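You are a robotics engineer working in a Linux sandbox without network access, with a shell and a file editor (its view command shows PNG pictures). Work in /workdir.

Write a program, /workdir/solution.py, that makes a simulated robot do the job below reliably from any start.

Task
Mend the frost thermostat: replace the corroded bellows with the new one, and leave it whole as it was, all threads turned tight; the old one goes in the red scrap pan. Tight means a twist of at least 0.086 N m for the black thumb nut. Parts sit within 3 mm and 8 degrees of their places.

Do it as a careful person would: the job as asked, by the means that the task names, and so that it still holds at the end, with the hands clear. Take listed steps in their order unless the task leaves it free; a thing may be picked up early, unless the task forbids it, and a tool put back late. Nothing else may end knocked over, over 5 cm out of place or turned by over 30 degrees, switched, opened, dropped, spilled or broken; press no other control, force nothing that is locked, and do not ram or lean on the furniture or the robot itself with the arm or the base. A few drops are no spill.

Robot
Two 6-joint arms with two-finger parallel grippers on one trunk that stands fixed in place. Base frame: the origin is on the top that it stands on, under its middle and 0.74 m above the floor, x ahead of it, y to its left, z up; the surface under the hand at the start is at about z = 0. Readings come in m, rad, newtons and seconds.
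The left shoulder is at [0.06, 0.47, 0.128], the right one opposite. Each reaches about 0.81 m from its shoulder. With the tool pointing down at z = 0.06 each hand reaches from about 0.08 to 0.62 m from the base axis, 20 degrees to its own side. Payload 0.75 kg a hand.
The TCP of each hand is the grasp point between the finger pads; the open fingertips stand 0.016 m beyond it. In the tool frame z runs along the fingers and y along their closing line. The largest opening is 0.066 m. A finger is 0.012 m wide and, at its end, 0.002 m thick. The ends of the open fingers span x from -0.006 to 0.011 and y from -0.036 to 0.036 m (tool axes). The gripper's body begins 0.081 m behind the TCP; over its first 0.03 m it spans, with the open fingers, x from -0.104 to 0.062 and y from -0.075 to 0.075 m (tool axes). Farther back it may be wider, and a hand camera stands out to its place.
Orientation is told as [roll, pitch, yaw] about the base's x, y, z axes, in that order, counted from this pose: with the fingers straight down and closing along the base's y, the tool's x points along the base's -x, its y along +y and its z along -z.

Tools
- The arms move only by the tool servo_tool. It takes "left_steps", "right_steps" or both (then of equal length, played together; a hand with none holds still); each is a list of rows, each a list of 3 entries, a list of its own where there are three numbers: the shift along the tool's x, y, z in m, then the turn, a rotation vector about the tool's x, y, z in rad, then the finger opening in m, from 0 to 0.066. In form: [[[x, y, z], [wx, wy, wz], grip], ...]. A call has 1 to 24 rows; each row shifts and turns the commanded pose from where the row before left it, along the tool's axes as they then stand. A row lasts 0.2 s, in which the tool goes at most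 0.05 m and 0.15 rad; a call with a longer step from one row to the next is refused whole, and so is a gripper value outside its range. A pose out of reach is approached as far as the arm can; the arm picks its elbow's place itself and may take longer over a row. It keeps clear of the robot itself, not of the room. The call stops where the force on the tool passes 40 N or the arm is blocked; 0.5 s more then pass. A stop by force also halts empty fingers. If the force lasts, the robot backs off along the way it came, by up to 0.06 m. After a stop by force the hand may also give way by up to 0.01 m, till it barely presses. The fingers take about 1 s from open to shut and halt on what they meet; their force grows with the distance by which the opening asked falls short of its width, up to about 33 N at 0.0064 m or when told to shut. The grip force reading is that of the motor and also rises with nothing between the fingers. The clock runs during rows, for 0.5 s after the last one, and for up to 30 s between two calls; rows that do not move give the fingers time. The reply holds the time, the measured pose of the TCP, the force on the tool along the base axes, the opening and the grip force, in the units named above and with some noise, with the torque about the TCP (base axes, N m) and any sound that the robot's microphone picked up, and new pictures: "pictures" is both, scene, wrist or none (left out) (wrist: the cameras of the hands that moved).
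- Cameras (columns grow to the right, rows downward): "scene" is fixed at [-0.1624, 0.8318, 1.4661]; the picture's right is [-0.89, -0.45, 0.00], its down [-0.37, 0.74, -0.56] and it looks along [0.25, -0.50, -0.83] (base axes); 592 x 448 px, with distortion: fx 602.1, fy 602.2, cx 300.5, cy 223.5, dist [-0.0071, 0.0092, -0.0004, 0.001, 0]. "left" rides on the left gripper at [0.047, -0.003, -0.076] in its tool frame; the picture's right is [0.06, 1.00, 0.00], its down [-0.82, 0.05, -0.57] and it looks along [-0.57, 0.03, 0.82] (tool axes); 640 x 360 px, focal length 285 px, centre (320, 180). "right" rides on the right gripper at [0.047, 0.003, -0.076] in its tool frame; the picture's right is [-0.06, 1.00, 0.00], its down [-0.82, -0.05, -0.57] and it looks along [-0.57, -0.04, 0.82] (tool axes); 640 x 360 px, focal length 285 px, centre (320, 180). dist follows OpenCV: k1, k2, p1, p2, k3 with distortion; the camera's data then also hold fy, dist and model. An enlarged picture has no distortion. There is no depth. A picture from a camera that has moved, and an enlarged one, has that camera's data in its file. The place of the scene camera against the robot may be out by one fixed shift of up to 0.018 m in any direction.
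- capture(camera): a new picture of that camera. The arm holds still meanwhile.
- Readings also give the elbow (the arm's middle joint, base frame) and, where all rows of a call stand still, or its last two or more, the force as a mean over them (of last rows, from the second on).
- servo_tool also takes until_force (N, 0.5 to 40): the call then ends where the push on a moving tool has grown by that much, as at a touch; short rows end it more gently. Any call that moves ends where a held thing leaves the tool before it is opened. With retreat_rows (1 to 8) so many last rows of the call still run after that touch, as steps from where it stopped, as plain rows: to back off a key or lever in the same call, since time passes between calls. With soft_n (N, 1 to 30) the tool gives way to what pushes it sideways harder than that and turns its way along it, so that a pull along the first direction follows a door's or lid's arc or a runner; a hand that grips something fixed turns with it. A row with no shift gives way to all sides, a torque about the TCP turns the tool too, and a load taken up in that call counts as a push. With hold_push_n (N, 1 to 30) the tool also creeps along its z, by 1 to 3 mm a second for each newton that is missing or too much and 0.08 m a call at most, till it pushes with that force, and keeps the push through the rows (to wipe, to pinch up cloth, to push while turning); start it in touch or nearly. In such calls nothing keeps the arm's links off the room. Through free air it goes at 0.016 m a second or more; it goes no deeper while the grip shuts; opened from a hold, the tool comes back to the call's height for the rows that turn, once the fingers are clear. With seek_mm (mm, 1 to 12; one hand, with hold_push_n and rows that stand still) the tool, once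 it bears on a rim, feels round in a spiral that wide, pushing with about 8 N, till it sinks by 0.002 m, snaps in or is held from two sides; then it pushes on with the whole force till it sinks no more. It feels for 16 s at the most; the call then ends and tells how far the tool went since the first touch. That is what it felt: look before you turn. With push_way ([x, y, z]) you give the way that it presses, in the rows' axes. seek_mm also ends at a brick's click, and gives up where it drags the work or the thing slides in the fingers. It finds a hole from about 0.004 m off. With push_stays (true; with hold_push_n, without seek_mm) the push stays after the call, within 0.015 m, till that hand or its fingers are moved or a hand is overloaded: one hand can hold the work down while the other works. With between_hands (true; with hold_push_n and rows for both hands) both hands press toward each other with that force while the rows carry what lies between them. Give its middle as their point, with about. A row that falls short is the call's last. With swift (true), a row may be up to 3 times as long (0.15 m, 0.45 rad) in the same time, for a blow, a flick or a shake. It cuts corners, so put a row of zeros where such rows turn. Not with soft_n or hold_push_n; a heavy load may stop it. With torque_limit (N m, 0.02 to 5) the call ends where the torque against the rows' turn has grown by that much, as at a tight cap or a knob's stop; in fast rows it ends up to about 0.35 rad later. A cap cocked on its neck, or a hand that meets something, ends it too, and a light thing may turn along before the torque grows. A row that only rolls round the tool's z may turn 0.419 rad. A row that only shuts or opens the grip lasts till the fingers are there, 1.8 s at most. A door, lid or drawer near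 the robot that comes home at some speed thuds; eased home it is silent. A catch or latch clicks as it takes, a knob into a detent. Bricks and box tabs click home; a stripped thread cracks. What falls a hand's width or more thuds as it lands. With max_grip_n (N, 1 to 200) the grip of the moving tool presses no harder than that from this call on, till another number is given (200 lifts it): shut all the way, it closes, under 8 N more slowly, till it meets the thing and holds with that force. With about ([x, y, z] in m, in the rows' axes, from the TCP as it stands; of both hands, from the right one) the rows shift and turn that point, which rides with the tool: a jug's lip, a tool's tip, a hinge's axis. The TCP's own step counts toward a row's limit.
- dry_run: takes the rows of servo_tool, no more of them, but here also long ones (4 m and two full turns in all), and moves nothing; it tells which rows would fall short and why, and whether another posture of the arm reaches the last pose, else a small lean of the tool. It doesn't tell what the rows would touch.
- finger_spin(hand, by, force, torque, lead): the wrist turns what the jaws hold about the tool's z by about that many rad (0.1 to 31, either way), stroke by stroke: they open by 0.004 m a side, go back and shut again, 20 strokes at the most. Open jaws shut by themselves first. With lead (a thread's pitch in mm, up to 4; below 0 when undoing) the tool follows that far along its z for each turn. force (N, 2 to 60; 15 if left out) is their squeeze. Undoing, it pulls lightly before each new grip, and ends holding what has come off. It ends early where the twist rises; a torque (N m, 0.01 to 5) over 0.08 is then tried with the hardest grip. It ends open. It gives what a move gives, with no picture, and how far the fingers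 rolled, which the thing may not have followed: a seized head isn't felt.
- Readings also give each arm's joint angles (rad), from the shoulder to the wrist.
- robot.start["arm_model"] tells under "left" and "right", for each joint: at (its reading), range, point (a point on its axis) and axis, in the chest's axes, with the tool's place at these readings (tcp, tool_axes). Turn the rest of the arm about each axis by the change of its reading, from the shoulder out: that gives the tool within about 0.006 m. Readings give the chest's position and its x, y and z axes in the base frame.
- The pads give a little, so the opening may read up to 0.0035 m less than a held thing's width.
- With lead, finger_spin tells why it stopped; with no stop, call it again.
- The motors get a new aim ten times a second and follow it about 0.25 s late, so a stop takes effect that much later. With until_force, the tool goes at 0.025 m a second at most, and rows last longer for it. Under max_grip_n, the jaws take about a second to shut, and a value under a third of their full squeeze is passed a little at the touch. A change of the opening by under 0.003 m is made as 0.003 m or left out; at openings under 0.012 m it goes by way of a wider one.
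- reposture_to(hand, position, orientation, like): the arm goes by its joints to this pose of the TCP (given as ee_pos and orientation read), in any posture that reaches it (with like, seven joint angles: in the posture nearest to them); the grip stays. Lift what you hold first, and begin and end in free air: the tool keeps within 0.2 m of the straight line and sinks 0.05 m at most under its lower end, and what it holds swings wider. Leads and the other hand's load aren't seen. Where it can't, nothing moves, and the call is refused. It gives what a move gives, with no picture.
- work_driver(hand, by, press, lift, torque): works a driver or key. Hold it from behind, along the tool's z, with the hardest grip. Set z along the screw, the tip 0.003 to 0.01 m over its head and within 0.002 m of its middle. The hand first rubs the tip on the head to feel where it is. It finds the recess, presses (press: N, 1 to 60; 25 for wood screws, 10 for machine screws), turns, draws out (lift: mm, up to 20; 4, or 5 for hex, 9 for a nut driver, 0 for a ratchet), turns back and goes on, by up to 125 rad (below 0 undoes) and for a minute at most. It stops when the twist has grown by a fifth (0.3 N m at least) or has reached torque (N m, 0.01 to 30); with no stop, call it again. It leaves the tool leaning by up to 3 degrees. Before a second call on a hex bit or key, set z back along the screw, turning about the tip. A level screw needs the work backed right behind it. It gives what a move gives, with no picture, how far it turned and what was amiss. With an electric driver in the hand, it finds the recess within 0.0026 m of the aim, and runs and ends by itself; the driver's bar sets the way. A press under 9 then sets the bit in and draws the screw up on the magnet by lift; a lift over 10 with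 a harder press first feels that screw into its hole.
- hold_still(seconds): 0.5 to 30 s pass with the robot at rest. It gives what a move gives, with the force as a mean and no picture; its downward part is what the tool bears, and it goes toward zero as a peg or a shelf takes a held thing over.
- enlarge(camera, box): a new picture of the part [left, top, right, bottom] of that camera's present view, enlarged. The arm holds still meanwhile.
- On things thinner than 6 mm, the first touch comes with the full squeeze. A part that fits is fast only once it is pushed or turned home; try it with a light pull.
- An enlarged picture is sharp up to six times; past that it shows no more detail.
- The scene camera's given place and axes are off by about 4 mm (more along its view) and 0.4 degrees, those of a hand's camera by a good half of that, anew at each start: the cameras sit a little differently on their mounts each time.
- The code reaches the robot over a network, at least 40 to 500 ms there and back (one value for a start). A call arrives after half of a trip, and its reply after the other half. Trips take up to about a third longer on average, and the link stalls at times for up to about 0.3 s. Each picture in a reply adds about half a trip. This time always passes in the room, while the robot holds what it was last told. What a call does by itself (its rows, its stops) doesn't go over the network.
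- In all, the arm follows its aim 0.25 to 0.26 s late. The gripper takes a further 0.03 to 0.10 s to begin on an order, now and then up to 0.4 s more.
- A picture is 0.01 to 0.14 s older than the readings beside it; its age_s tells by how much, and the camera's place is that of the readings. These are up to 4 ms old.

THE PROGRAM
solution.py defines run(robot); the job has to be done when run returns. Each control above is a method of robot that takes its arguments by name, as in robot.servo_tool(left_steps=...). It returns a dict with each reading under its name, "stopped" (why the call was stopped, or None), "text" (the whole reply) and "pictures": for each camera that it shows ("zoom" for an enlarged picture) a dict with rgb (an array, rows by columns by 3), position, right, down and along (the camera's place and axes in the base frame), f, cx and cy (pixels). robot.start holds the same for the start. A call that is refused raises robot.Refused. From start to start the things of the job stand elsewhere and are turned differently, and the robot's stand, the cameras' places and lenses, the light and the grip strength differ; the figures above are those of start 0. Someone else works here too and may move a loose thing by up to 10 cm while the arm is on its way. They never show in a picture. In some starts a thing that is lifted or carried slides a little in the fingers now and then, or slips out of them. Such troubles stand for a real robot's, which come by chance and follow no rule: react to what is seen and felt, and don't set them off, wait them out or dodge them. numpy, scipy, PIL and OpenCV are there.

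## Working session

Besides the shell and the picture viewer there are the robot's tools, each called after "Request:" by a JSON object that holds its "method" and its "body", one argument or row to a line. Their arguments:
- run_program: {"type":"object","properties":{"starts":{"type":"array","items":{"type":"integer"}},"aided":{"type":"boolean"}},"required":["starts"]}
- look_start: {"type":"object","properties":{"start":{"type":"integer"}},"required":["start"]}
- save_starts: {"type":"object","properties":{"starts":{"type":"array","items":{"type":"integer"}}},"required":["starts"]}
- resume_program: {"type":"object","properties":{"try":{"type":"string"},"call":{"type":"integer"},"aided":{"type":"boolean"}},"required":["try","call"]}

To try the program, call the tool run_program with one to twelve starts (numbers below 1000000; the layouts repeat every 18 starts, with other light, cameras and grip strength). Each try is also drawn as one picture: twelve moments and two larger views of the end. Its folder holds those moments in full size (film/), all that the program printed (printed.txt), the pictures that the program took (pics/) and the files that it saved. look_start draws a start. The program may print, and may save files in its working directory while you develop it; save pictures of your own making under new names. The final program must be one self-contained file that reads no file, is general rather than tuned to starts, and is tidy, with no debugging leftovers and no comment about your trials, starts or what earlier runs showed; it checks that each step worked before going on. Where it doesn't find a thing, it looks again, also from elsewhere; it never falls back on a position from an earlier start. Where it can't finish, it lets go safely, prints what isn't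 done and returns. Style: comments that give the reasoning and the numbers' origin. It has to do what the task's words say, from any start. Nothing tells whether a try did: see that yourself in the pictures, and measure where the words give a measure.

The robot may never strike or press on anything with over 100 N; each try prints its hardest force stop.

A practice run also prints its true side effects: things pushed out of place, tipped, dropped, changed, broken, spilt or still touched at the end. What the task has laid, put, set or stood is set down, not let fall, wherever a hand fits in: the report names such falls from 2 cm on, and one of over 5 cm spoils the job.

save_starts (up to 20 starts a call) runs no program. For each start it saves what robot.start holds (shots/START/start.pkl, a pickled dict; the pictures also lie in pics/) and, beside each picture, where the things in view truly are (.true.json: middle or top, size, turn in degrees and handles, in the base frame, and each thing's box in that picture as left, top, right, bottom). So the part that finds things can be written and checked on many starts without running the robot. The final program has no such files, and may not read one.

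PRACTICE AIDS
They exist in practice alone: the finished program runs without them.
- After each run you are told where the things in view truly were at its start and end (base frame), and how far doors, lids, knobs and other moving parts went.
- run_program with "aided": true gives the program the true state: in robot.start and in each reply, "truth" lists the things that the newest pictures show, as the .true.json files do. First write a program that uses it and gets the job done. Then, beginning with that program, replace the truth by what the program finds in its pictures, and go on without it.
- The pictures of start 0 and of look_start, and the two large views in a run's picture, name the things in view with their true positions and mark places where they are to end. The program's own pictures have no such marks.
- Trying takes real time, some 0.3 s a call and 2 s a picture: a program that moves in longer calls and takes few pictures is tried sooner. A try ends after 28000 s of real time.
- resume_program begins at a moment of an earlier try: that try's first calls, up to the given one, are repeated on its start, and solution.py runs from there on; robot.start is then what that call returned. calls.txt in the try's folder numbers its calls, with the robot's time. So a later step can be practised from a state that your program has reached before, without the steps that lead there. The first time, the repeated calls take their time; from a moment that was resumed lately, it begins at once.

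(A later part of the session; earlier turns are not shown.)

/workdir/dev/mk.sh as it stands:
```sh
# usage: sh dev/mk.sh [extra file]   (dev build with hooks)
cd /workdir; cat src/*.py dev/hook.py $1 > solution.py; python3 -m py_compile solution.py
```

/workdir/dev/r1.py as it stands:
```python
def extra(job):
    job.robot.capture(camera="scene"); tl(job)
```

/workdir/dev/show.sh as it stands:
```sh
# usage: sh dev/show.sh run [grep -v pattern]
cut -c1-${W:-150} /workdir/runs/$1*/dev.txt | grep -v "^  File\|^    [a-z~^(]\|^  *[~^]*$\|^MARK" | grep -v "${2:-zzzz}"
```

```bash
cd /workdir; W=190 sh dev/show.sh 069_start322 "zzzz" | head -90
```

```text
     rank knob 0.86 0.85 b-0.02 t27 276,-114,65 | 0.70 0.58 b0.10 t1 276,-114,64 | 0.63 0.63 b-0.02 t17 276,-114,65 18
     rank knob 0.92 0.90 b-0.02 t28 276,-114,65 | 0.72 0.61 b0.10 t2 275,-114,64 | 0.68 0.66 b-0.02 t35 276,-117,66 8
     rank knob 1.17 0.92 b-0.02 t28 275,-114,65 | 0.84 0.62 b0.10 t5 275,-114,66 | 0.80 0.61 b-0.02 t34 276,-117,66 7
  p2 c715 r knob 0.92 n=518 d=0.0,-0.0,0.0 0.0 e 1,0,12 5
   truth [('plate', [283, -105, 25], -93.0, 0), ('cover', [283, -105, 34], -93.0, 0), ('knob', [274, -114, 75], -99.0, 27), ('bellows', [288, -319, 15], -119.0, 0)]
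275.5,-113.9,65.0 28.0 None []
STEP put the knob back
  p3 c717 r thermo 0.90 n=125 d=-0.8,2.1,-0.6 0.2 e -4,-1,0 -0
  p3 c717 r knob 0.97 n=202 d=0.2,-0.3,0.3 0.2 e 1,0,13 5
   dial -6 0.77 0.60 2376
   hover 2.2,-2.1,-0.4 2.2,0.2,-4.7 -0.0,-1.1,-0.5,-0.1,0.4,-0.4
  p4 c719 r thermo 0.90 n=119 d=0.1,0.1,-0.7 0.1 e -4,-0,0 -0
  p4 c719 r knob 0.96 n=203 d=-0.0,-0.3,0.2 0.2 e 1,0,13 -0
   dial 0 0.77 0.58 2373
   hover 0.13,-0.64,-0.47 0.20,0.07,-0.22 -0.0,-1.1,-0.5,-0.1,0.3,-0.2
   shut knob 0.0300
  p5 c724 r knob 0.75 n=135 d=0.1,-0.3,-0.3 0.9 e 1,-0,12 -1
  p5 c724 r thermo 0.85 n=116 d=0.3,0.2,-0.5 0.1 e -4,-2,0 -0
   dial 0 0.83 0.56 1113
  p6 c726 r knob 0.98 n=140 d=0.1,-0.3,0.0 0.8 e -4,0,1 1
  p6 c726 r thermo 0.97 n=82 d=-1.3,-0.2,0.1 0.2 e -4,-1,0 -0
   dial 0 0.84 0.50 1129
  p7 c729 r knob 0.98 n=143 d=0.0,-0.1,0.1 0.4 e -5,-1,2 1
  p7 c729 r thermo 0.97 n=82 d=-0.5,-0.1,0.2 0.1 e -4,-1,0 -0
   dial 0 0.79 0.48 1135
      come_down 0.14,0.20,0.32 -0.02,0.06,0.14
  p8 c732 r knob 0.98 n=141 d=0.1,-0.2,0.1 0.6 e -4,-0,2 1
  p8 c732 r thermo 0.97 n=90 d=-0.1,0.1,0.1 0.0 e -4,-1,0 -0
   dial 1 0.73 0.45 1148
   insert -0.3,0.2,9.4 -0.37,0.12,0.99 F -0.1,-1.5,11.7
      come_down 0.06,-0.48,-0.41 0.06,-0.01,-0.22
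  p9 c736 r knob 0.98 n=143 d=0.0,-0.1,0.1 0.3 e -3,-1,2 1
  p9 c736 r thermo 0.95 n=32 d=0.3,0.0,-0.0 0.0 e -4,-0,0 -0
   dial 0 0.70 0.43 1149
   insert -1.1,0.2,10.2 -0.09,0.22,0.15 F 3.5,3.1,21.4
      come_down -0.93,-0.85,-0.79 -0.31,0.21,-0.14
      come_down 0.1,0.1,-1.3 -0.01,0.14,-0.07
  p10 c741 r knob 0.96 n=145 d=-0.0,-0.1,-0.0 0.2 e -4,-1,3 2
  p10 c741 r thermo 0.96 n=41 d=0.1,-0.2,0.3 0.0 e -4,-0,0 -0
   dial 0 0.70 0.44 1152
   insert -0.2,-0.0,3.5 0.04,0.07,-0.01 F 2.1,2.8,5.3
   press 6 0.30 1.3,1.2,12.8 
   [744] servo_tool None | heard: snap | stops so far: 1, the hardest at 40 N
   press 11 -0.62 2.1,3.2,17.6 heard: snap
  p11 c747 r thermo 0.99 n=234 d=0.3,-0.3,-0.0 0.1 e -4,-0,0 -0
STEP leave the thermostat where it stood
END calls 748 pictures 11 real 102
```

View /workdir/runs/069_start322/film.png

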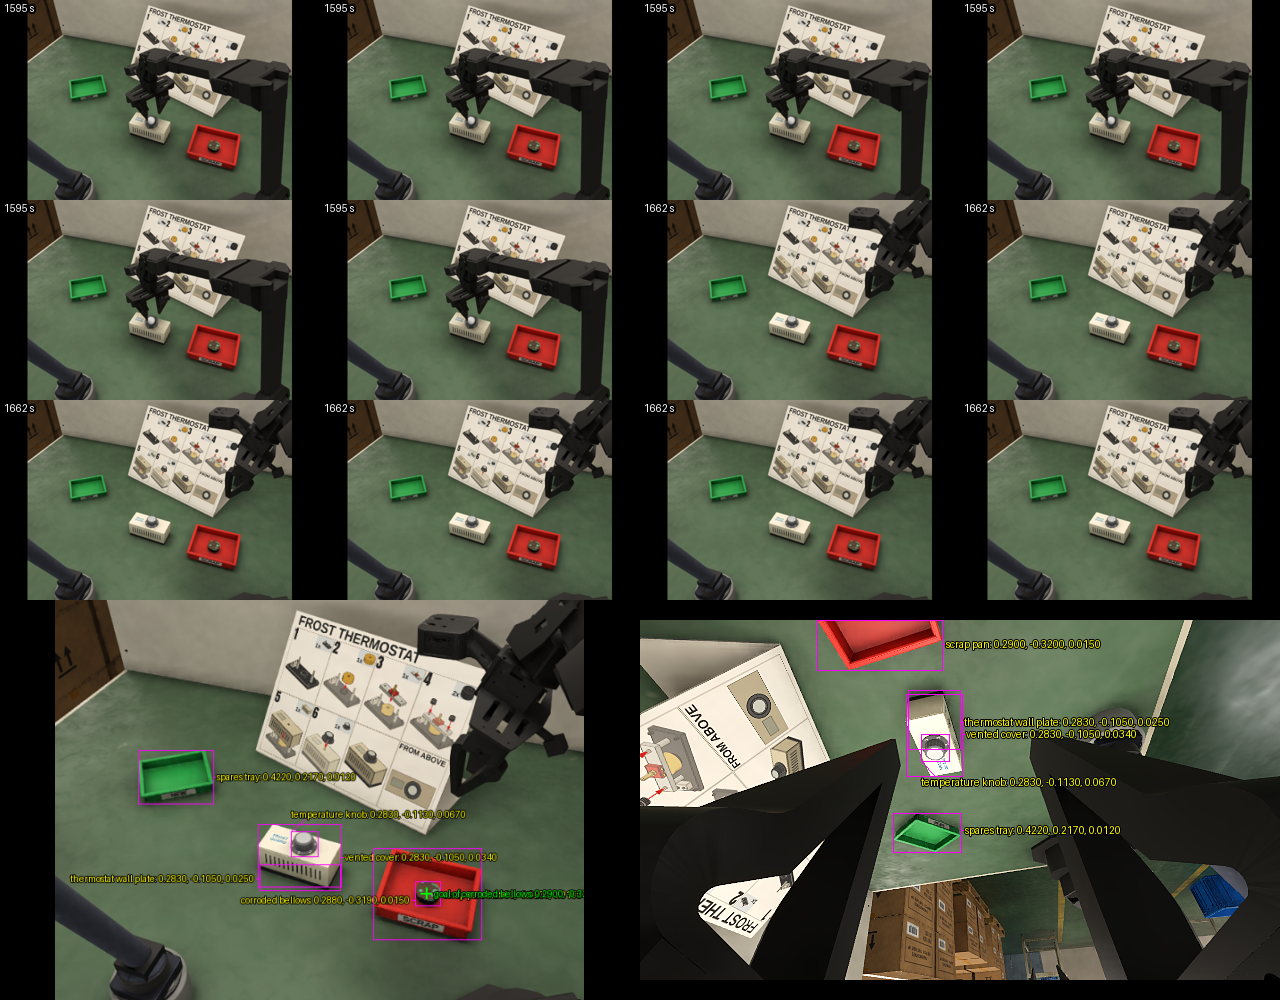

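```bash
cd /workdir; cp -r src dev/src_070; sh dev/mk.sh dev/r1.py
```

```text
(no output)
```

Request:
{"method": "run_program", "body": {
  "starts": [402,403,405,406,408,409,410,412,413,414,415,418],
  "aided": true
}}

```text
start 402: the program ran to its end; ended at 1438 s after 723 calls; force stops 0; side effects: none; picture: runs/070_start402/film.png
truly, at the start (base frame, m): thermostat wall plate middle [0.177, -0.027, 0.025], turned 50.0 degrees; new bellows middle [0.116, -0.241, 0.015], turned 99.0 degrees; vented cover middle [0.177, -0.027, 0.034], turned 50.0 degrees; temperature knob middle [0.182, -0.021, 0.067], turned 50.0 degrees; red scrap pan top [0.06, 0.27, 0.004], turned 90.0 degrees; scrap pan middle [0.06, 0.27, 0.015], turned 90.0 degrees; spares tray middle [0.116, -0.241, 0.012], turned 99.0 degrees
truly, at the end (base frame, m): thermostat wall plate middle [0.172, -0.024, 0.025], turned 50.0 degrees; new bellows middle [0.177, -0.018, 0.022], turned 31.0 degrees; switch bridge middle [0.178, -0.018, 0.05], turned 50.0 degrees; vented cover middle [0.172, -0.024, 0.034], turned 50.0 degrees; temperature knob middle [0.178, -0.018, 0.067], turned 50.0 degrees; corroded bellows middle [0.064, 0.265, 0.015], turned 57.0 degrees; red scrap pan top [0.06, 0.27, 0.004], turned 90.0 degrees; spares tray middle [0.116, -0.241, 0.012], turned 99.0 degrees; scrap pan middle [0.06, 0.27, 0.015], turned 90.0 degrees
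troubles 1 ['The thermostat is mended.']

start 403: the program ran to its end; ended at 1331 s after 712 calls; force stops 0; side effects: none; picture: runs/070_start403/film.png
truly, at the start (base frame, m): thermostat wall plate middle [0.341, -0.087, 0.025], turned -46.0 degrees; new bellows middle [0.198, 0.044, 0.015], turned -96.0 degrees; vented cover middle [0.341, -0.087, 0.034], turned -46.0 degrees; temperature knob middle [0.346, -0.092, 0.067], turned -46.0 degrees; red scrap pan top [0.17, -0.135, 0.004], turned 146.0 degrees; leaflet middle [0.559, 0.028, 0.133], turned -85.0 degrees; spares tray middle [0.198, 0.044, 0.012], turned -96.0 degrees; scrap pan middle [0.17, -0.135, 0.015], turned 146.0 degrees
truly, at the end (base frame, m): thermostat wall plate middle [0.341, -0.086, 0.025], turned -46.0 degrees; new bellows middle [0.347, -0.091, 0.022], turned -46.0 degrees; switch bridge middle [0.346, -0.092, 0.05], turned -47.0 degrees; black thumb nut middle [0.373, -0.119, 0.046], turned -70.0 degrees; vented cover middle [0.341, -0.086, 0.034], turned -47.0 degrees; temperature knob middle [0.346, -0.091, 0.067], turned -44.0 degrees; corroded bellows middle [0.17, -0.136, 0.015], turned -68.0 degrees; red scrap pan top [0.17, -0.135, 0.004], turned 145.0 degrees; scrap pan middle [0.17, -0.135, 0.015], turned 145.0 degrees
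troubles 1 ['The thermostat is mended.']

start 405: the program ran to its end; ended at 1322 s after 675 calls; force stops 0; side effects: none; picture: runs/070_start405/film.png
truly, at the start (base frame, m): thermostat wall plate middle [0.125, -0.053, 0.025], turned 77.0 degrees; new bellows middle [0.107, -0.276, 0.015], turned 69.0 degrees; vented cover middle [0.125, -0.053, 0.034], turned 77.0 degrees; temperature knob middle [0.127, -0.045, 0.067], turned 77.0 degrees; red scrap pan top [0.06, 0.27, 0.004], turned 90.0 degrees; spares tray middle [0.107, -0.276, 0.012], turned 69.0 degrees; scrap pan middle [0.06, 0.27, 0.015], turned 90.0 degrees
truly, at the end (base frame, m): thermostat wall plate middle [0.127, -0.056, 0.025], turned 79.0 degrees; new bellows middle [0.129, -0.048, 0.022], turned 88.0 degrees; switch bridge middle [0.129, -0.047, 0.05], turned 79.0 degrees; vented cover middle [0.127, -0.056, 0.034], turned 80.0 degrees; temperature knob middle [0.128, -0.048, 0.067], turned 79.0 degrees; corroded bellows middle [0.066, 0.244, 0.015], turned 59.0 degrees; red scrap pan top [0.06, 0.27, 0.004], turned 90.0 degrees; spares tray middle [0.107, -0.276, 0.012], turned 69.0 degrees; scrap pan middle [0.06, 0.27, 0.015], turned 90.0 degrees
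troubles 0 ['The thermostat is mended.']

start 406: the simulator could not run this start; take another

start 408: the program ran to its end; ended at 1424 s after 747 calls; force stops 0; side effects: none; picture: runs/070_start408/film.png
truly, at the start (base frame, m): thermostat wall plate middle [0.176, 0.023, 0.025], turned -116.0 degrees; new bellows middle [0.068, 0.279, 0.015], turned -67.0 degrees; vented cover middle [0.176, 0.023, 0.034], turned -116.0 degrees; temperature knob middle [0.173, 0.016, 0.067], turned -116.0 degrees; red scrap pan top [0.09, -0.22, 0.004], turned -90.0 degrees; leaflet middle [0.379, -0.003, 0.133], turned -88.0 degrees; scrap pan middle [0.09, -0.22, 0.015], turned -90.0 degrees; spares tray middle [0.068, 0.279, 0.012], turned -67.0 degrees
truly, at the end (base frame, m): thermostat wall plate middle [0.174, 0.025, 0.025], turned -117.0 degrees; switch bridge middle [0.17, 0.017, 0.05], turned -117.0 degrees; black thumb nut middle [0.153, -0.016, 0.046], turned -108.0 degrees; vented cover middle [0.174, 0.025, 0.034], turned -117.0 degrees; temperature knob middle [0.17, 0.017, 0.067], turned -118.0 degrees; corroded bellows middle [0.09, -0.221, 0.015], turned -91.0 degrees; red scrap pan top [0.09, -0.22, 0.004], turned -90.0 degrees; spares tray middle [0.068, 0.279, 0.012], turned -67.0 degrees; scrap pan middle [0.09, -0.22, 0.015], turned -90.0 degrees
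troubles 1 ['The thermostat is mended.']

start 409: the program ran to its end; ended at 1255 s after 680 calls; force stops 0; side effects: none; picture: runs/070_start409/film.png
truly, at the start (base frame, m): thermostat wall plate middle [0.26, -0.099, 0.025], turned -76.0 degrees; new bellows middle [0.159, 0.18, 0.015], turned -76.0 degrees; vented cover middle [0.26, -0.099, 0.034], turned -76.0 degrees; temperature knob middle [0.262, -0.107, 0.067], turned -76.0 degrees; red scrap pan top [0.24, -0.32, 0.004], turned -90.0 degrees; scrap pan middle [0.24, -0.32, 0.015], turned -90.0 degrees; spares tray middle [0.159, 0.18, 0.012], turned -76.0 degrees
truly, at the end (base frame, m): thermostat wall plate middle [0.256, -0.095, 0.025], turned -79.0 degrees; new bellows middle [0.257, -0.103, 0.022], turned -155.0 degrees; switch bridge middle [0.257, -0.103, 0.05], turned -79.0 degrees; black thumb nut middle [0.25, -0.066, 0.046], turned -68.0 degrees; black thumb nut middle [0.265, -0.14, 0.046], turned -27.0 degrees; vented cover middle [0.256, -0.095, 0.034], turned -79.0 degrees; temperature knob middle [0.257, -0.103, 0.067], turned -79.0 degrees; corroded bellows middle [0.239, -0.32, 0.015], turned -90.0 degrees; red scrap pan top [0.24, -0.32, 0.004], turned -90.0 degrees; scrap pan middle [0.24, -0.32, 0.015], turned -90.0 degrees; spares tray middle [0.159, 0.18, 0.012], turned -76.0 degrees
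troubles 2 ['The thermostat is mended.']

start 410: the program ran to its end; ended at 1391 s after 692 calls; force stops 0; side effects: none; picture: runs/070_start410/film.png
truly, at the start (base frame, m): thermostat wall plate middle [0.287, 0.075, 0.025], turned -112.0 degrees; new bellows middle [0.076, 0.241, 0.015], turned -69.0 degrees; vented cover middle [0.287, 0.075, 0.034], turned -112.0 degrees; temperature knob middle [0.284, 0.067, 0.067], turned -112.0 degrees; red scrap pan top [0.14, -0.17, 0.004], turned -90.0 degrees; leaflet middle [0.529, 0.179, 0.133], turned -92.0 degrees; scrap pan middle [0.14, -0.17, 0.015], turned -90.0 degrees; spares tray middle [0.076, 0.241, 0.012], turned -69.0 degrees
truly, at the end (base frame, m): thermostat wall plate middle [0.291, 0.073, 0.025], turned -112.0 degrees; new bellows middle [0.288, 0.066, 0.022], turned -63.0 degrees; vented cover middle [0.291, 0.073, 0.034], turned -112.0 degrees; temperature knob middle [0.287, 0.066, 0.067], turned -114.0 degrees; corroded bellows middle [0.146, -0.164, 0.015], turned 0.0 degrees; red scrap pan top [0.14, -0.17, 0.004], turned -90.0 degrees; spares tray middle [0.076, 0.241, 0.012], turned -69.0 degrees; scrap pan middle [0.14, -0.17, 0.015], turned -90.0 degrees; leaflet middle [0.529, 0.179, 0.133], turned -92.0 degrees
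troubles 0 ['The thermostat is mended.']

start 412: the program ran to its end; ended at 1465 s after 698 calls; force stops 0; side effects: none; picture: runs/070_start412/film.png
truly, at the start (base frame, m): thermostat wall plate middle [0.289, -0.1, 0.025], turned -85.0 degrees; new bellows middle [0.422, 0.217, 0.015], turned -54.0 degrees; vented cover middle [0.289, -0.1, 0.034], turned -85.0 degrees; temperature knob middle [0.289, -0.108, 0.067], turned -85.0 degrees; red scrap pan top [0.29, -0.32, 0.004], turned -90.0 degrees; scrap pan middle [0.29, -0.32, 0.015], turned -90.0 degrees; spares tray middle [0.422, 0.217, 0.012], turned -54.0 degrees; leaflet middle [0.589, -0.123, 0.133], turned -109.0 degrees
truly, at the end (base frame, m): thermostat wall plate middle [0.276, -0.111, 0.025], turned -87.0 degrees; new bellows middle [0.277, -0.119, 0.022], turned -21.0 degrees; switch bridge middle [0.276, -0.119, 0.05], turned -88.0 degrees; black thumb nut middle [0.278, -0.157, 0.046], turned -36.0 degrees; vented cover middle [0.276, -0.111, 0.034], turned -88.0 degrees; temperature knob middle [0.276, -0.119, 0.067], turned -89.0 degrees; corroded bellows middle [0.292, -0.321, 0.015], turned -118.0 degrees; red scrap pan top [0.29, -0.32, 0.004], turned -90.0 degrees; scrap pan middle [0.29, -0.32, 0.015], turned -90.0 degrees; spares tray middle [0.422, 0.217, 0.012], turned -54.0 degrees
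troubles 1 ['The thermostat is mended.']

start 413: the program ran to its end; ended at 1645 s after 797 calls; force stops 0; side effects: none; picture: runs/070_start413/film.png
truly, at the start (base frame, m): thermostat wall plate middle [0.137, -0.024, 0.025], turned 168.0 degrees; new bellows middle [0.019, -0.232, 0.015], turned 104.0 degrees; vented cover middle [0.137, -0.024, 0.034], turned 168.0 degrees; temperature knob middle [0.129, -0.022, 0.067], turned 168.0 degrees; red scrap pan top [0.06, 0.17, 0.004], turned 90.0 degrees; scrap pan middle [0.06, 0.17, 0.015], turned 90.0 degrees; spares tray middle [0.019, -0.232, 0.012], turned 104.0 degrees
truly, at the end (base frame, m): thermostat wall plate middle [0.139, -0.019, 0.025], turned 168.0 degrees; new bellows middle [0.131, -0.018, 0.022], turned 33.0 degrees; vented cover middle [0.139, -0.019, 0.034], turned 168.0 degrees; temperature knob middle [0.131, -0.018, 0.067], turned 168.0 degrees; corroded bellows middle [0.063, 0.172, 0.015], turned 148.0 degrees; red scrap pan top [0.06, 0.17, 0.004], turned 90.0 degrees; spares tray middle [0.019, -0.232, 0.012], turned 104.0 degrees; scrap pan middle [0.06, 0.17, 0.015], turned 90.0 degrees
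troubles 1 ['The thermostat is mended.']

start 414: the program ran to its end; ended at 1697 s after 893 calls; force stops 0; side effects: none; picture: runs/070_start414/film.png
truly, at the start (base frame, m): thermostat wall plate middle [0.13, 0.006, 0.025], turned -73.0 degrees; new bellows middle [0.194, 0.198, 0.015], turned -117.0 degrees; vented cover middle [0.13, 0.006, 0.034], turned -73.0 degrees; temperature knob middle [0.132, -0.002, 0.067], turned -73.0 degrees; red scrap pan top [0.18, -0.158, 0.004], turned 83.0 degrees; leaflet middle [0.571, 0.02, 0.133], turned -109.0 degrees; scrap pan middle [0.18, -0.158, 0.015], turned 83.0 degrees; spares tray middle [0.194, 0.198, 0.012], turned -117.0 degrees
truly, at the end (base frame, m): thermostat wall plate middle [0.13, 0.006, 0.025], turned -72.0 degrees; new bellows middle [0.132, -0.001, 0.022], turned -98.0 degrees; vented cover middle [0.13, 0.006, 0.034], turned -72.0 degrees; temperature knob middle [0.132, -0.001, 0.067], turned -71.0 degrees; corroded bellows middle [0.182, -0.163, 0.015], turned -126.0 degrees; red scrap pan top [0.182, -0.164, 0.004], turned 85.0 degrees; spares tray middle [0.194, 0.198, 0.012], turned -117.0 degrees; scrap pan middle [0.182, -0.164, 0.015], turned 85.0 degrees
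troubles 1 ['The thermostat is mended.']

start 415: the program ran to its end; ended at 1426 s after 675 calls; force stops 0; side effects: none; picture: runs/070_start415/film.png
truly, at the start (base frame, m): thermostat wall plate middle [0.259, -0.13, 0.025], turned -57.0 degrees; new bellows middle [0.159, 0.094, 0.015], turned -69.0 degrees; vented cover middle [0.259, -0.13, 0.034], turned -57.0 degrees; temperature knob middle [0.263, -0.136, 0.067], turned -57.0 degrees; red scrap pan top [0.29, -0.32, 0.004], turned -90.0 degrees; scrap pan middle [0.29, -0.32, 0.015], turned -90.0 degrees
truly, at the end (base frame, m): thermostat wall plate middle [0.261, -0.136, 0.025], turned -60.0 degrees; switch bridge middle [0.265, -0.143, 0.05], turned -61.0 degrees; black thumb nut middle [0.284, -0.176, 0.046], turned -66.0 degrees; vented cover middle [0.261, -0.136, 0.034], turned -60.0 degrees; temperature knob middle [0.265, -0.143, 0.067], turned -60.0 degrees; corroded bellows middle [0.289, -0.317, 0.015], turned -90.0 degrees; red scrap pan top [0.29, -0.32, 0.004], turned -90.0 degrees; scrap pan middle [0.29, -0.32, 0.015], turned -90.0 degrees; spares tray middle [0.159, 0.094, 0.012], turned -69.0 degrees
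troubles 1 ['The thermostat is mended.']

start 418: the program ran to its end; ended at 1461 s after 787 calls; force stops 0; side effects: none; picture: runs/070_start418/film.png
truly, at the start (base frame, m): thermostat wall plate middle [0.346, 0.098, 0.025], turned -144.0 degrees; new bellows middle [0.152, 0.178, 0.015], turned -85.0 degrees; vented cover middle [0.346, 0.098, 0.034], turned -144.0 degrees; temperature knob middle [0.339, 0.093, 0.067], turned -144.0 degrees; red scrap pan top [0.28, -0.08, 0.004], turned 122.0 degrees; scrap pan middle [0.28, -0.08, 0.015], turned 122.0 degrees; leaflet middle [0.573, 0.102, 0.133], turned -80.0 degrees; spares tray middle [0.152, 0.178, 0.012], turned -85.0 degrees
truly, at the end (base frame, m): thermostat wall plate middle [0.343, 0.103, 0.025], turned -148.0 degrees; black thumb nut middle [0.304, 0.079, 0.046], turned -36.0 degrees; vented cover middle [0.343, 0.103, 0.034], turned -148.0 degrees; temperature knob middle [0.336, 0.099, 0.067], turned -146.0 degrees; corroded bellows middle [0.28, -0.076, 0.015], turned -89.0 degrees; red scrap pan top [0.28, -0.08, 0.004], turned 122.0 degrees; spares tray middle [0.152, 0.178, 0.012], turned -85.0 degrees; scrap pan middle [0.28, -0.08, 0.015], turned 122.0 degrees
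troubles 2 ['The thermostat is mended.']
```

```bash
cd /workdir; for r in runs/070_start*; do [ -f $r/dev.txt ] || continue; echo "== $r $(tail -1 $r/dev.txt)"; grep -n -B4 -A2 "TROUBLE" $r/dev.txt | cut -c1-200; done
```

```text
== runs/070_start402 END calls 723 pictures 168 real 3227
205-STEP 9 seat the new bellows real 1715
206-  p83 c350 r thermo 0.84 n=58 d=0.6,2.2,0.7 0.2 e 1,-3,0 -1
207-  p83 c350 r bellow FAIL 0.23 n=67 d=0.0,-0.0,0.0 0.0 e 13,-28,1 -100
208-  p83 c350 r bellow FAIL 0.15 n=89 d=0.0,-0.0,0.0 0.0 e 13,-28,1 -100
209:   TROUBLE the new bellows is not where it was
210-     rank new bellows 1.08 0.86 b0.17 t0 104,-217,6 | 1.04 0.88 b0.14 t180 104,-216,29 | 0.96 0.87 b0.08 t17 102,-214,8 167
211-     rank new bellows 1.08 0.86 b0.17 t0 104,-217,6 | 1.04 0.88 b0.14 t180 104,-217,31 | 0.96 0.87 b0.08 t20 101,-213,9 8
== runs/070_start403 END calls 712 pictures 162 real 2991
297-STEP 12 screw on the other nut real 2291
298-   [522] reposture_to None | 
299-  p116 c524 r nut FAIL 0.17 n=38 d=0.0,-0.0,0.0 0.0 e 6,-79,0 82
300-  p116 c524 r nut FAIL 0.17 n=38 d=0.0,-0.0,0.0 0.0 e 6,-79,0 82
301:   TROUBLE the thumb nut is not where it was
302-     rank thumb nut 0.86 0.69 b0.14 t0 415,-73,0 | 0.84 0.70 b0.12 t90 415,-69,7 | 0.83 0.71 b0.12 t90 419,-71,7 64
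303-     rank thumb nut 0.86 0.69 b0.14 t0 415,-73,0 | 0.84 0.71 b0.12 t90 419,-70,7 | 0.84 0.71 b0.12 t90 415,-68,7 8
== runs/070_start405 END calls 675 pictures 161 real 3037
== runs/070_start408 END calls 747 pictures 171 real 3196
198-  p81 c343 r bellow 0.77 n=83 d=-0.6,0.4,-0.6 0.1 e 2,1,-1 1
199-  p81 c343 r thermo 0.85 n=82 d=-1.2,1.0,1.7 0.3 e 0,1,-0 0
200-  p81 c343 r pan FAIL 0.39 n=188 d=-0.0,0.0,-0.0 0.0 e 3,1,-0 -90
201-  p81 c343 r pan FAIL 0.39 n=188 d=-0.0,0.0,-0.0 0.0 e 3,1,-0 -90
202:   TROUBLE the scrap pan is not where it was
203-     rank scrap pan 1.02 0.93 b0.07 t0 83,-214,-0 | 1.02 0.93 b0.06 t0 83,-214,-0 | 0.65 0.56 b0.08 t0 90,-202,-0 13
204-     rank scrap pan 1.03 0.93 b0.07 t0 89,-216,-0 | 1.03 0.93 b0.06 t0 89,-216,-0 | 0.65 0.56 b0.08 t0 91,-200,-0 8
== runs/070_start409 END calls 680 pictures 161 real 2896
191-   shut corroded bellows 0.0370
192-  p78 c341 r bellow 0.96 n=79 d=-0.5,0.2,-0.5 0.5 e 5,2,-0 0
193-  p78 c341 r pan FAIL 0.56 n=213 d=2.9,-0.1,0.1 0.1 e 4,4,0 1
194-  p78 c341 r pan FAIL 0.23 n=202 d=-0.0,-0.0,0.0 0.0 e 4,4,0 1
195:   TROUBLE the scrap pan is not where it was
196-     rank scrap pan 1.08 0.93 b0.10 t0 243,-317,0 | 0.77 0.66 b0.08 t0 235,-320,0 | 0.77 0.66 b0.08 t0 235,-320,0 5
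197-     rank scrap pan 1.08 0.93 b0.10 t0 243,-318,0 | 0.78 0.68 b0.07 t0 245,-321,0 | 0.41 0.31 b0.08 t0 235,-315,0 4
--
228-STEP 10 put the bridge back real 1683
229-  p90 c379 r thermo 0.70 n=66 d=1.5,0.8,-0.7 0.1 e 5,2,-0 1
230-  p90 c379 r bridge FAIL 0.06 n=224 d=0.0,0.0,0.0 0.0 e 56,29,-0 1
231-  p90 c379 r bridge FAIL 0.08 n=308 d=0.0,0.0,0.0 0.0 e 56,29,-0 1
232:   TROUBLE the bridge is not where it was
233-     rank bridge 1.11 0.87 b0.17 t0 124,-210,-0 | 1.11 0.88 b0.15 t0 124,-210,-0 | 0.40 0.30 b0.10 t0 266,-110,35 6
234-     rank bridge 1.11 0.87 b0.17 t0 124,-210,-0 | 1.09 0.87 b0.15 t0 124,-210,-0 | 0.40 0.30 b0.10 t0 266,-110,35 6
== runs/070_start410 END calls 692 pictures 159 real 3128
== runs/070_start412 END calls 698 pictures 157 real 3195
291-   [506] reposture_to None | 
292-  p112 c508 r thermo 0.86 n=183 d=-0.2,-0.3,-0.1 0.1 e -2,-1,0 -1
293-  p112 c508 r nut FAIL 0.17 n=38 d=0.0,0.0,0.0 0.0 e -59,-10,0 159
294-  p112 c508 r nut FAIL 0.17 n=38 d=0.0,0.0,0.0 0.0 e -59,-10,0 159
295:   TROUBLE the thumb nut is not where it was
296-     rank thumb nut 0.67 0.57 b0.09 t90 309,-159,7 | 0.67 0.57 b0.09 t90 300,-163,7 | 0.58 0.48 b0.09 t90 307,-157,7 187
297-     rank thumb nut 0.68 0.58 b0.09 t90 300,-163,7 | 0.49 0.39 b0.09 t90 307,-155,7 | 0.49 0.38 b0.10 t90 297,-176,7 8
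== runs/070_start413 END calls 797 pictures 180 real 3616
218-MARK 9 call 388 t 849.1
219-STEP 9 seat the new bellows real 2004
220-  p87 c391 r bellow FAIL 0.13 n=80 d=0.0,0.0,-0.0 0.0 e -1,-32,1 -105
221-  p87 c391 r bellow FAIL 0.14 n=87 d=0.0,0.0,-0.0 0.0 e -1,-32,1 -105
222:   TROUBLE the new bellows is not where it was
223-     rank new bellows 1.15 0.91 b0.19 t0 13,-203,7 | 1.08 0.92 b0.14 t180 13,-202,30 | 1.03 0.92 b0.10 t19 15,-200,9 168
224-     rank new bellows 1.15 0.91 b0.19 t0 13,-203,7 | 1.08 0.92 b0.14 t180 13,-203,32 | 0.99 0.88 b0.10 t26 15,-199,10 8
== runs/070_start414 END calls 893 pictures 193 real 3744
493-     lower -> -0.8,1.4,-0.3 0.42,0.17,-0.07 F -0.1,-1.0,10.7
494-  p175 c796 l thermo 0.94 n=172 d=-0.1,0.1,-0.2 0.1 e -7,-1,-0 -1
495-  p175 c796 l knob 0.99 n=184 d=-0.1,-0.3,0.3 0.1 e -7,-2,0 -1
496-   dial 0 0.82 -0.18 2052
497:   TROUBLE the knob does not go on
498-  p176 c800 r knob 0.99 n=187 d=-0.2,1.7,-0.2 0.1 e -7,-3,0 -1
499-   dial 1 0.74 -0.18 2034
== runs/070_start415 END calls 675 pictures 162 real 3164
189-   shut corroded bellows 0.0370
190-  p76 c321 r bellow 0.96 n=83 d=-0.3,0.3,-0.6 0.6 e -2,-1,-0 -0
191-  p76 c321 r pan FAIL 0.46 n=218 d=0.0,0.0,0.0 0.0 e -1,14,-0 90
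192-  p76 c321 r pan FAIL 0.48 n=217 d=0.0,0.0,0.0 0.0 e -1,14,-0 90
193:   TROUBLE the scrap pan is not where it was
194-     rank scrap pan 1.07 0.89 b0.13 t0 288,-315,0 | 1.07 0.89 b0.13 t0 288,-315,0 | 0.79 0.67 b0.09 t0 299,-345,-0 21
195-     rank scrap pan 1.07 0.89 b0.13 t0 288,-320,0 | 1.07 0.89 b0.13 t0 288,-320,0 | 0.81 0.68 b0.09 t0 298,-340,-0 8
== runs/070_start418 END calls 787 pictures 192 real 3214
164-   lift 0.08 0.45 10.6
165-   lift 0.37 0.43 24.3
166-  p69 c326 l thermo 0.69 n=330 d=0.2,-0.9,0.2 1.1 e -4,2,-0 0
167-   shut thumb nut 0.0000
168:   TROUBLE the thumb nut is not where it was
169-     rank thermostat 1.02 0.86 b0.10 t0 340,107,0 | 0.57 0.44 b0.07 t0 328,98,-0 3
170-     rank thermostat 1.01 0.86 b0.10 t0 340,107,0 | 0.58 0.45 b0.07 t0 328,97,-0 2
--
200-   shut corroded bellows 0.0365
201-  p95 c389 l bellow 0.96 n=89 d=0.4,0.3,-0.7 0.2 e -3,2,-1 1
202-  p95 c389 l pan FAIL 0.42 n=150 d=0.0,-0.0,-0.0 0.0 e -0,5,0 180
203-  p95 c389 l pan FAIL 0.42 n=151 d=-2.0,-1.9,0.2 0.3 e -3,5,0 -180
204:   TROUBLE the scrap pan is not where it was
205-     rank scrap pan 1.05 0.93 b0.08 t0 284,-79,0 | 1.03 0.93 b0.06 t0 284,-79,0 | 1.02 0.93 b0.08 t0 292,-91,-0 17
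206-     rank scrap pan 1.06 0.93 b0.08 t0 280,-76,0 | 1.04 0.93 b0.06 t0 280,-76,0 | 1.01 0.93 b0.08 t0 292,-95,-0 8
```

```bash
cd /workdir; sed -n 440,530p runs/070_start414/dev.txt | cut -c1-150; echo; sed -n 150,196p runs/070_start418/dev.txt | cut -c1-170
```

```text
      come_down 0.5,0.4,-3.7 0.26,0.04,-0.05
      come_down 0.4,0.4,-1.3 0.26,0.04,-0.05
  p166 c751 l knob 0.98 n=163 d=0.0,0.1,-0.1 0.1 e -6,-2,0 -0
  p166 c751 l thermo 0.94 n=70 d=0.5,-0.1,0.1 0.0 e -6,-2,-0 -0
   dial 0 0.83 -0.18 1267
   insert -0.3,-0.2,9.2 0.03,-0.31,0.09 F 0.3,-6.3,16.8
      come_down 0.2,1.1,-4.6 0.52,-0.05,0.27
      come_down 0.0,-0.0,-2.1 0.22,0.22,-0.27
      come_down 0.86,-0.34,-0.53 0.16,-0.08,0.14
      come_down 0.36,-0.16,-0.14 0.09,-0.06,-0.02
  p167 c758 l knob 0.98 n=162 d=-0.0,0.0,-0.0 0.1 e -7,-1,-1 -0
  p167 c758 l thermo 0.94 n=71 d=0.2,-0.1,-0.0 0.0 e -6,-2,-0 -0
   dial 0 0.84 -0.18 1266
   insert 0.0,-0.7,9.4 -0.09,-0.23,-0.05 F 1.7,-6.9,19.3
      come_down 0.1,0.8,-3.9 0.46,0.19,0.33
      come_down 0.6,0.3,-1.5 0.37,0.05,0.12
      come_down -0.03,0.27,-0.05 0.10,-0.16,-0.06
  p168 c764 l knob 0.98 n=167 d=-0.1,-0.0,-0.0 0.5 e -7,-2,0 -0
  p168 c764 l thermo 0.94 n=70 d=0.5,0.1,0.1 0.0 e -6,-3,-0 -0
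   dial 0 0.84 -0.18 1266
   insert 0.1,0.4,9.2 -0.53,0.11,0.05 F 1.6,-6.9,18.7
      come_down -0.2,-0.1,1.5 0.27,-0.08,-0.02
  p169 c768 l knob 0.98 n=168 d=-0.0,-0.0,0.0 0.2 e -6,-2,-0 -0
  p169 c768 l thermo 0.94 n=70 d=0.3,0.0,0.0 0.0 e -6,-2,-0 -0
   dial 0 0.84 -0.18 1268
   insert -0.3,0.3,9.0 -0.21,-0.31,0.02 F 0.8,-4.1,10.6
      come_down -0.5,0.0,-2.9 0.64,0.17,-0.15
      come_down 0.9,0.0,-1.3 0.24,-0.38,0.28
      come_down -0.2,0.5,-1.5 0.09,-0.05,0.38
  p170 c774 l knob 0.98 n=171 d=-0.0,-0.0,0.0 0.2 e -6,-2,-1 -1
  p170 c774 l thermo 0.94 n=71 d=0.2,-0.3,0.0 0.0 e -6,-2,-0 -0
   dial 0 0.85 -0.18 1269
   insert 1.6,-0.2,9.4 -0.20,-0.28,-0.41 F 0.6,-7.3,20.0
      come_down -0.3,0.4,-1.3 0.38,-0.04,-0.05
  p171 c778 l knob 0.98 n=171 d=-0.0,-0.0,0.0 0.2 e -7,-1,1 -0
  p171 c778 l thermo 0.94 n=71 d=0.1,0.1,0.1 0.0 e -6,-2,-0 -0
   dial 0 0.84 -0.18 1267
   insert 0.4,1.4,9.5 -0.24,-0.58,0.06 F 0.3,-8.4,18.1
      come_down -0.3,-0.0,-2.1 0.39,-0.07,-0.02
      come_down 0.0,0.4,-1.9 0.46,-0.00,-0.01
  p172 c783 l knob 0.98 n=171 d=-0.0,-0.0,0.0 0.1 e -6,-2,0 -0
  p172 c783 l thermo 0.94 n=71 d=0.7,0.0,0.1 0.0 e -7,-2,-0 -0
   dial 0 0.84 -0.18 1267
   insert -0.1,-1.3,9.4 -0.15,-0.68,0.04 F 1.1,-6.7,17.5
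      come_down -0.9,-0.0,-3.0 0.74,-0.09,-0.10
      come_down -0.5,0.1,-1.2 0.28,0.15,-0.04
  p173 c788 l knob 0.98 n=173 d=-0.1,-0.0,0.0 0.4 e -7,-1,-1 -0
  p173 c788 l thermo 0.93 n=69 d=0.5,-0.2,-0.1 0.0 e -7,-2,-0 -0
   dial 0 0.85 -0.18 1269
   insert 1.7,1.2,9.1 -0.22,-0.11,0.02 F 1.1,-6.4,17.3
  p174 c792 l knob 0.98 n=174 d=-0.3,-0.3,0.3 0.6 e -7,-1,-0 -1
  p174 c792 l thermo 0.93 n=136 d=-0.0,0.2,-0.2 0.0 e -7,-1,-0 -0
   dial 0 0.83 -0.18 1282
     lower -> -0.8,1.4,-0.3 0.42,0.17,-0.07 F -0.1,-1.0,10.7
  p175 c796 l thermo 0.94 n=172 d=-0.1,0.1,-0.2 0.1 e -7,-1,-0 -1
  p175 c796 l knob 0.99 n=184 d=-0.1,-0.3,0.3 0.1 e -7,-2,0 -1
   dial 0 0.82 -0.18 2052
   TROUBLE the knob does not go on
  p176 c800 r knob 0.99 n=187 d=-0.2,1.7,-0.2 0.1 e -7,-3,0 -1
   dial 1 0.74 -0.18 2034
   hover 5.3,-3.9,11.0 0.6,0.2,1.1 -0.1,-1.3,-0.5,0.0,0.6,-0.1
  p177 c802 r knob 0.99 n=182 d=-0.2,-0.1,0.1 0.0 e -7,-3,0 -0
   dial 0 0.78 -0.18 2054
   hover -0.5,1.6,4.2 0.59,-0.34,-0.08 0.1,-1.6,-0.5,-0.1,0.5,0.1
   shut knob 0.0301
  p178 c810 r knob 0.95 n=152 d=0.4,-0.0,-0.3 0.8 e -7,-3,0 0
   dial -1 0.83 -0.15 1233
  p179 c812 r knob 0.98 n=154 d=0.1,0.0,-0.1 0.4 e -6,-2,1 -1
  p179 c812 r thermo 0.98 n=134 d=-0.2,-0.0,0.7 0.5 e -7,-2,-0 -0
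   dial 0 0.82 -0.13 1240
  p180 c817 r knob 0.98 n=157 d=-0.1,-0.0,-0.1 0.0 e -7,-3,-0 -0
  p180 c817 r thermo 0.96 n=73 d=0.3,-0.3,-0.3 0.1 e -7,-2,-0 -0
   dial 0 0.83 -0.13 1235
      come_down -0.11,-0.26,-0.34 0.36,-0.02,0.13
  p181 c820 r knob 0.98 n=165 d=0.1,0.0,-0.3 1.4 e -6,-3,-0 -0
  p181 c820 r thermo 0.96 n=73 d=-0.1,0.1,-0.1 0.0 e -7,-3,-0 -0
   dial 0 0.86 -0.15 1241
   insert -0.0,0.2,8.7 0.5,-1.3,-0.0 F 1.7,5.5,18.9
      come_down -0.2,-0.8,2.5 0.04,0.03,-0.20
      come_down 0.06,0.42,0.68 0.23,-0.06,0.10
  p182 c825 r knob 0.98 n=164 d=0.1,0.0,-0.0 0.4 e -6,-3,-0 -0
  p182 c825 r thermo 0.96 n=73 d=-0.1,0.0,0.0 0.0 e -7,-3,-0 -0
   dial 0 0.85 -0.15 1246
   insert -0.0,0.3,8.8 0.13,-0.31,-0.03 F 0.8,5.9,16.0
      come_down 0.4,-0.2,1.1 -0.10,-0.10,-0.25
  p183 c829 r knob 0.98 n=165 d=-0.0,0.0,-0.0 0.1 e -7,-2,0 -0
  p183 c829 r thermo 0.97 n=73 d=-0.1,0.0,-0.0 0.0 e -7,-3,-0 -0
   dial 0 0.85 -0.15 1244
   insert -1.0,-0.5,9.4 0.07,0.29,-0.20 F 0.2,3.7,16.9
      come_down 0.4,-1.3,-0.1 -0.41,0.05,-0.50
      come_down 0.04,-0.43,-0.85 -0.02,-0.18,0.03

  p60 c279 l thermo 0.82 n=134 d=0.5,-0.1,-0.2 0.1 e -4,2,-0 1
   stroke 4.48 3.9,-4.3,14.2 0.20,0.24,-0.04 -0.2,0.0,20.0 0.0139 strayed -1.0,3.0 0.11
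  p61 c283 l thermo 0.88 n=334 d=-0.1,0.6,0.1 0.4 e -4,3,-0 0
   shut thumb nut 0.0139
  p62 c291 l thermo 0.89 n=129 d=0.1,-0.3,-0.1 0.4 e -5,2,-0 1
   stroke 5.35 1.3,-2.0,11.0 -0.10,-0.10,-0.05 -0.5,-0.0,20.6 0.0139 strayed -0.9,2.5 0.37
  p63 c295 l thermo 0.88 n=336 d=-0.4,0.2,0.1 0.4 e -4,2,-0 0
   shut thumb nut 0.0139
  p64 c303 l thermo 0.90 n=197 d=-0.1,0.2,0.1 0.5 e -3,2,-0 -0
   stroke 5.61 3.3,-5.6,13.8 -0.12,0.07,-0.03 0.6,-0.1,20.1 0.0139 strayed -0.7,2.7 -0.46
  p65 c307 l thermo 0.91 n=369 d=0.4,0.0,-0.2 0.4 e -3,2,-0 0
   shut thumb nut 0.0139
  p66 c313 l thermo 0.86 n=139 d=-0.1,-0.7,-0.1 0.2 e -3,2,-0 0
   stroke 6.48 0.5,-2.4,12.4 0.08,-0.04,-0.08 0.1,0.5,20.0 0.0139 strayed -0.2,2.3 0.23
   lift 0.08 0.45 10.6
   lift 0.37 0.43 24.3
  p69 c326 l thermo 0.69 n=330 d=0.2,-0.9,0.2 1.1 e -4,2,-0 0
   shut thumb nut 0.0000
   TROUBLE the thumb nut is not where it was
     rank thermostat 1.02 0.86 b0.10 t0 340,107,0 | 0.57 0.44 b0.07 t0 328,98,-0 3
     rank thermostat 1.01 0.86 b0.10 t0 340,107,0 | 0.58 0.45 b0.07 t0 328,97,-0 2
     rank thermostat 1.21 0.84 b0.10 t0 340,107,-0 | 0.80 0.47 b0.07 t0 328,97,-0 2
  p71 c335 l thermo 0.84 n=624 d=-0.0,-0.5,-0.4 0.1 e -4,2,-0 1
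     rank thumb nut 0.60 0.55 b0.03 t39 280,97,5 | 0.57 0.53 b0.03 t41 279,99,5 | 0.49 0.45 b0.03 t18 278,98,3 189
     rank thumb nut 0.66 0.54 b0.10 t90 392,-126,7 | 0.63 0.51 b0.10 t90 383,-125,7 | 0.63 0.52 b0.10 t90 388,-117,7 95
     rank thumb nut 0.67 0.55 b0.10 t90 393,-126,7 | 0.63 0.52 b0.10 t90 388,-117,7 | 0.63 0.51 b0.10 t90 383,-125,7 8
     rank thumb nut 0.62 0.50 b0.09 t90 383,-125,7 | 0.60 0.49 b0.09 t90 380,-116,7 | 0.59 0.48 b0.09 t90 383,-114,7 94
     rank thumb nut 0.61 0.51 b0.09 t90 388,-123,7 | 0.60 0.49 b0.09 t90 380,-117,7 | 0.59 0.47 b0.09 t90 384,-124,7 8
     rank thumb nut 0.59 0.55 b0.02 t39 280,97,5 | 0.55 0.50 b0.03 t17 278,97,3 | 0.54 0.48 b0.03 t19 276,96,3 190
     rank thumb nut 0.62 0.54 b0.03 t22 277,96,4 | 0.54 0.42 b0.02 t42 281,98,5 | 0.46 0.37 b0.03 t14 279,96,6 4
     rank thumb nut 0.75 0.59 b0.13 t90 383,-123,7 | 0.74 0.59 b0.13 t90 384,-111,7 | 0.72 0.56 b0.13 t90 389,-120,7 97
     rank thumb nut 0.74 0.59 b0.13 t90 384,-112,7 | 0.74 0.58 b0.13 t90 383,-123,7 | 0.72 0.56 b0.13 t90 384,-116,7 8
     rank thumb nut 1.23 0.89 b0.13 t90 390,-115,7 | 1.22 0.89 b0.13 t90 383,-123,7 | 1.01 0.68 b0.13 t90 384,-112,7 7
  p89 c363 l nut 0.89 n=60 d=-4.0,2.0,-0.7 0.5 e 2,10,10 91
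MARK 6 call 363 t 696.9
STEP 6 take off the bridge real 1601
  p90 c365 l thermo 0.95 n=447 d=-0.1,-1.3,-1.1 0.5 e -4,2,-0 0
   hover 0.8,2.3,-6.8 0.45,-0.04,0.36 -0.2,-1.3,0.1,-0.2,-0.5,-0.2
  p91 c367 l thermo 0.93 n=471 d=0.1,-0.3,-0.3 0.2 e -4,2,-0 0
   hover -1.7,-0.1,-0.4 0.32,0.38,-0.35 -0.1,-1.3,0.0,-0.1,-0.3,-0.4
   shut bridge 0.0230
  p92 c376 l bridge 0.80 n=206 d=0.0,0.1,-0.2 0.4 e -5,2,-1 -0
  p92 c376 l thermo 0.77 n=119 d=1.3,0.1,0.5 0.6 e -4,3,-0 -0
     lower -> -1.1,-0.6,-1.1 0.04,0.46,-0.12 F 1.1,1.4,12.3
  p93 c380 l thermo 0.85 n=217 d=0.4,0.3,-0.3 0.0 e -4,3,-0 -0
  p93 c380 l bridge 0.91 n=231 d=-0.0,-0.4,-0.2 0.1 e -5,3,-0 -0
MARK 7 call 380 t 730.6
```

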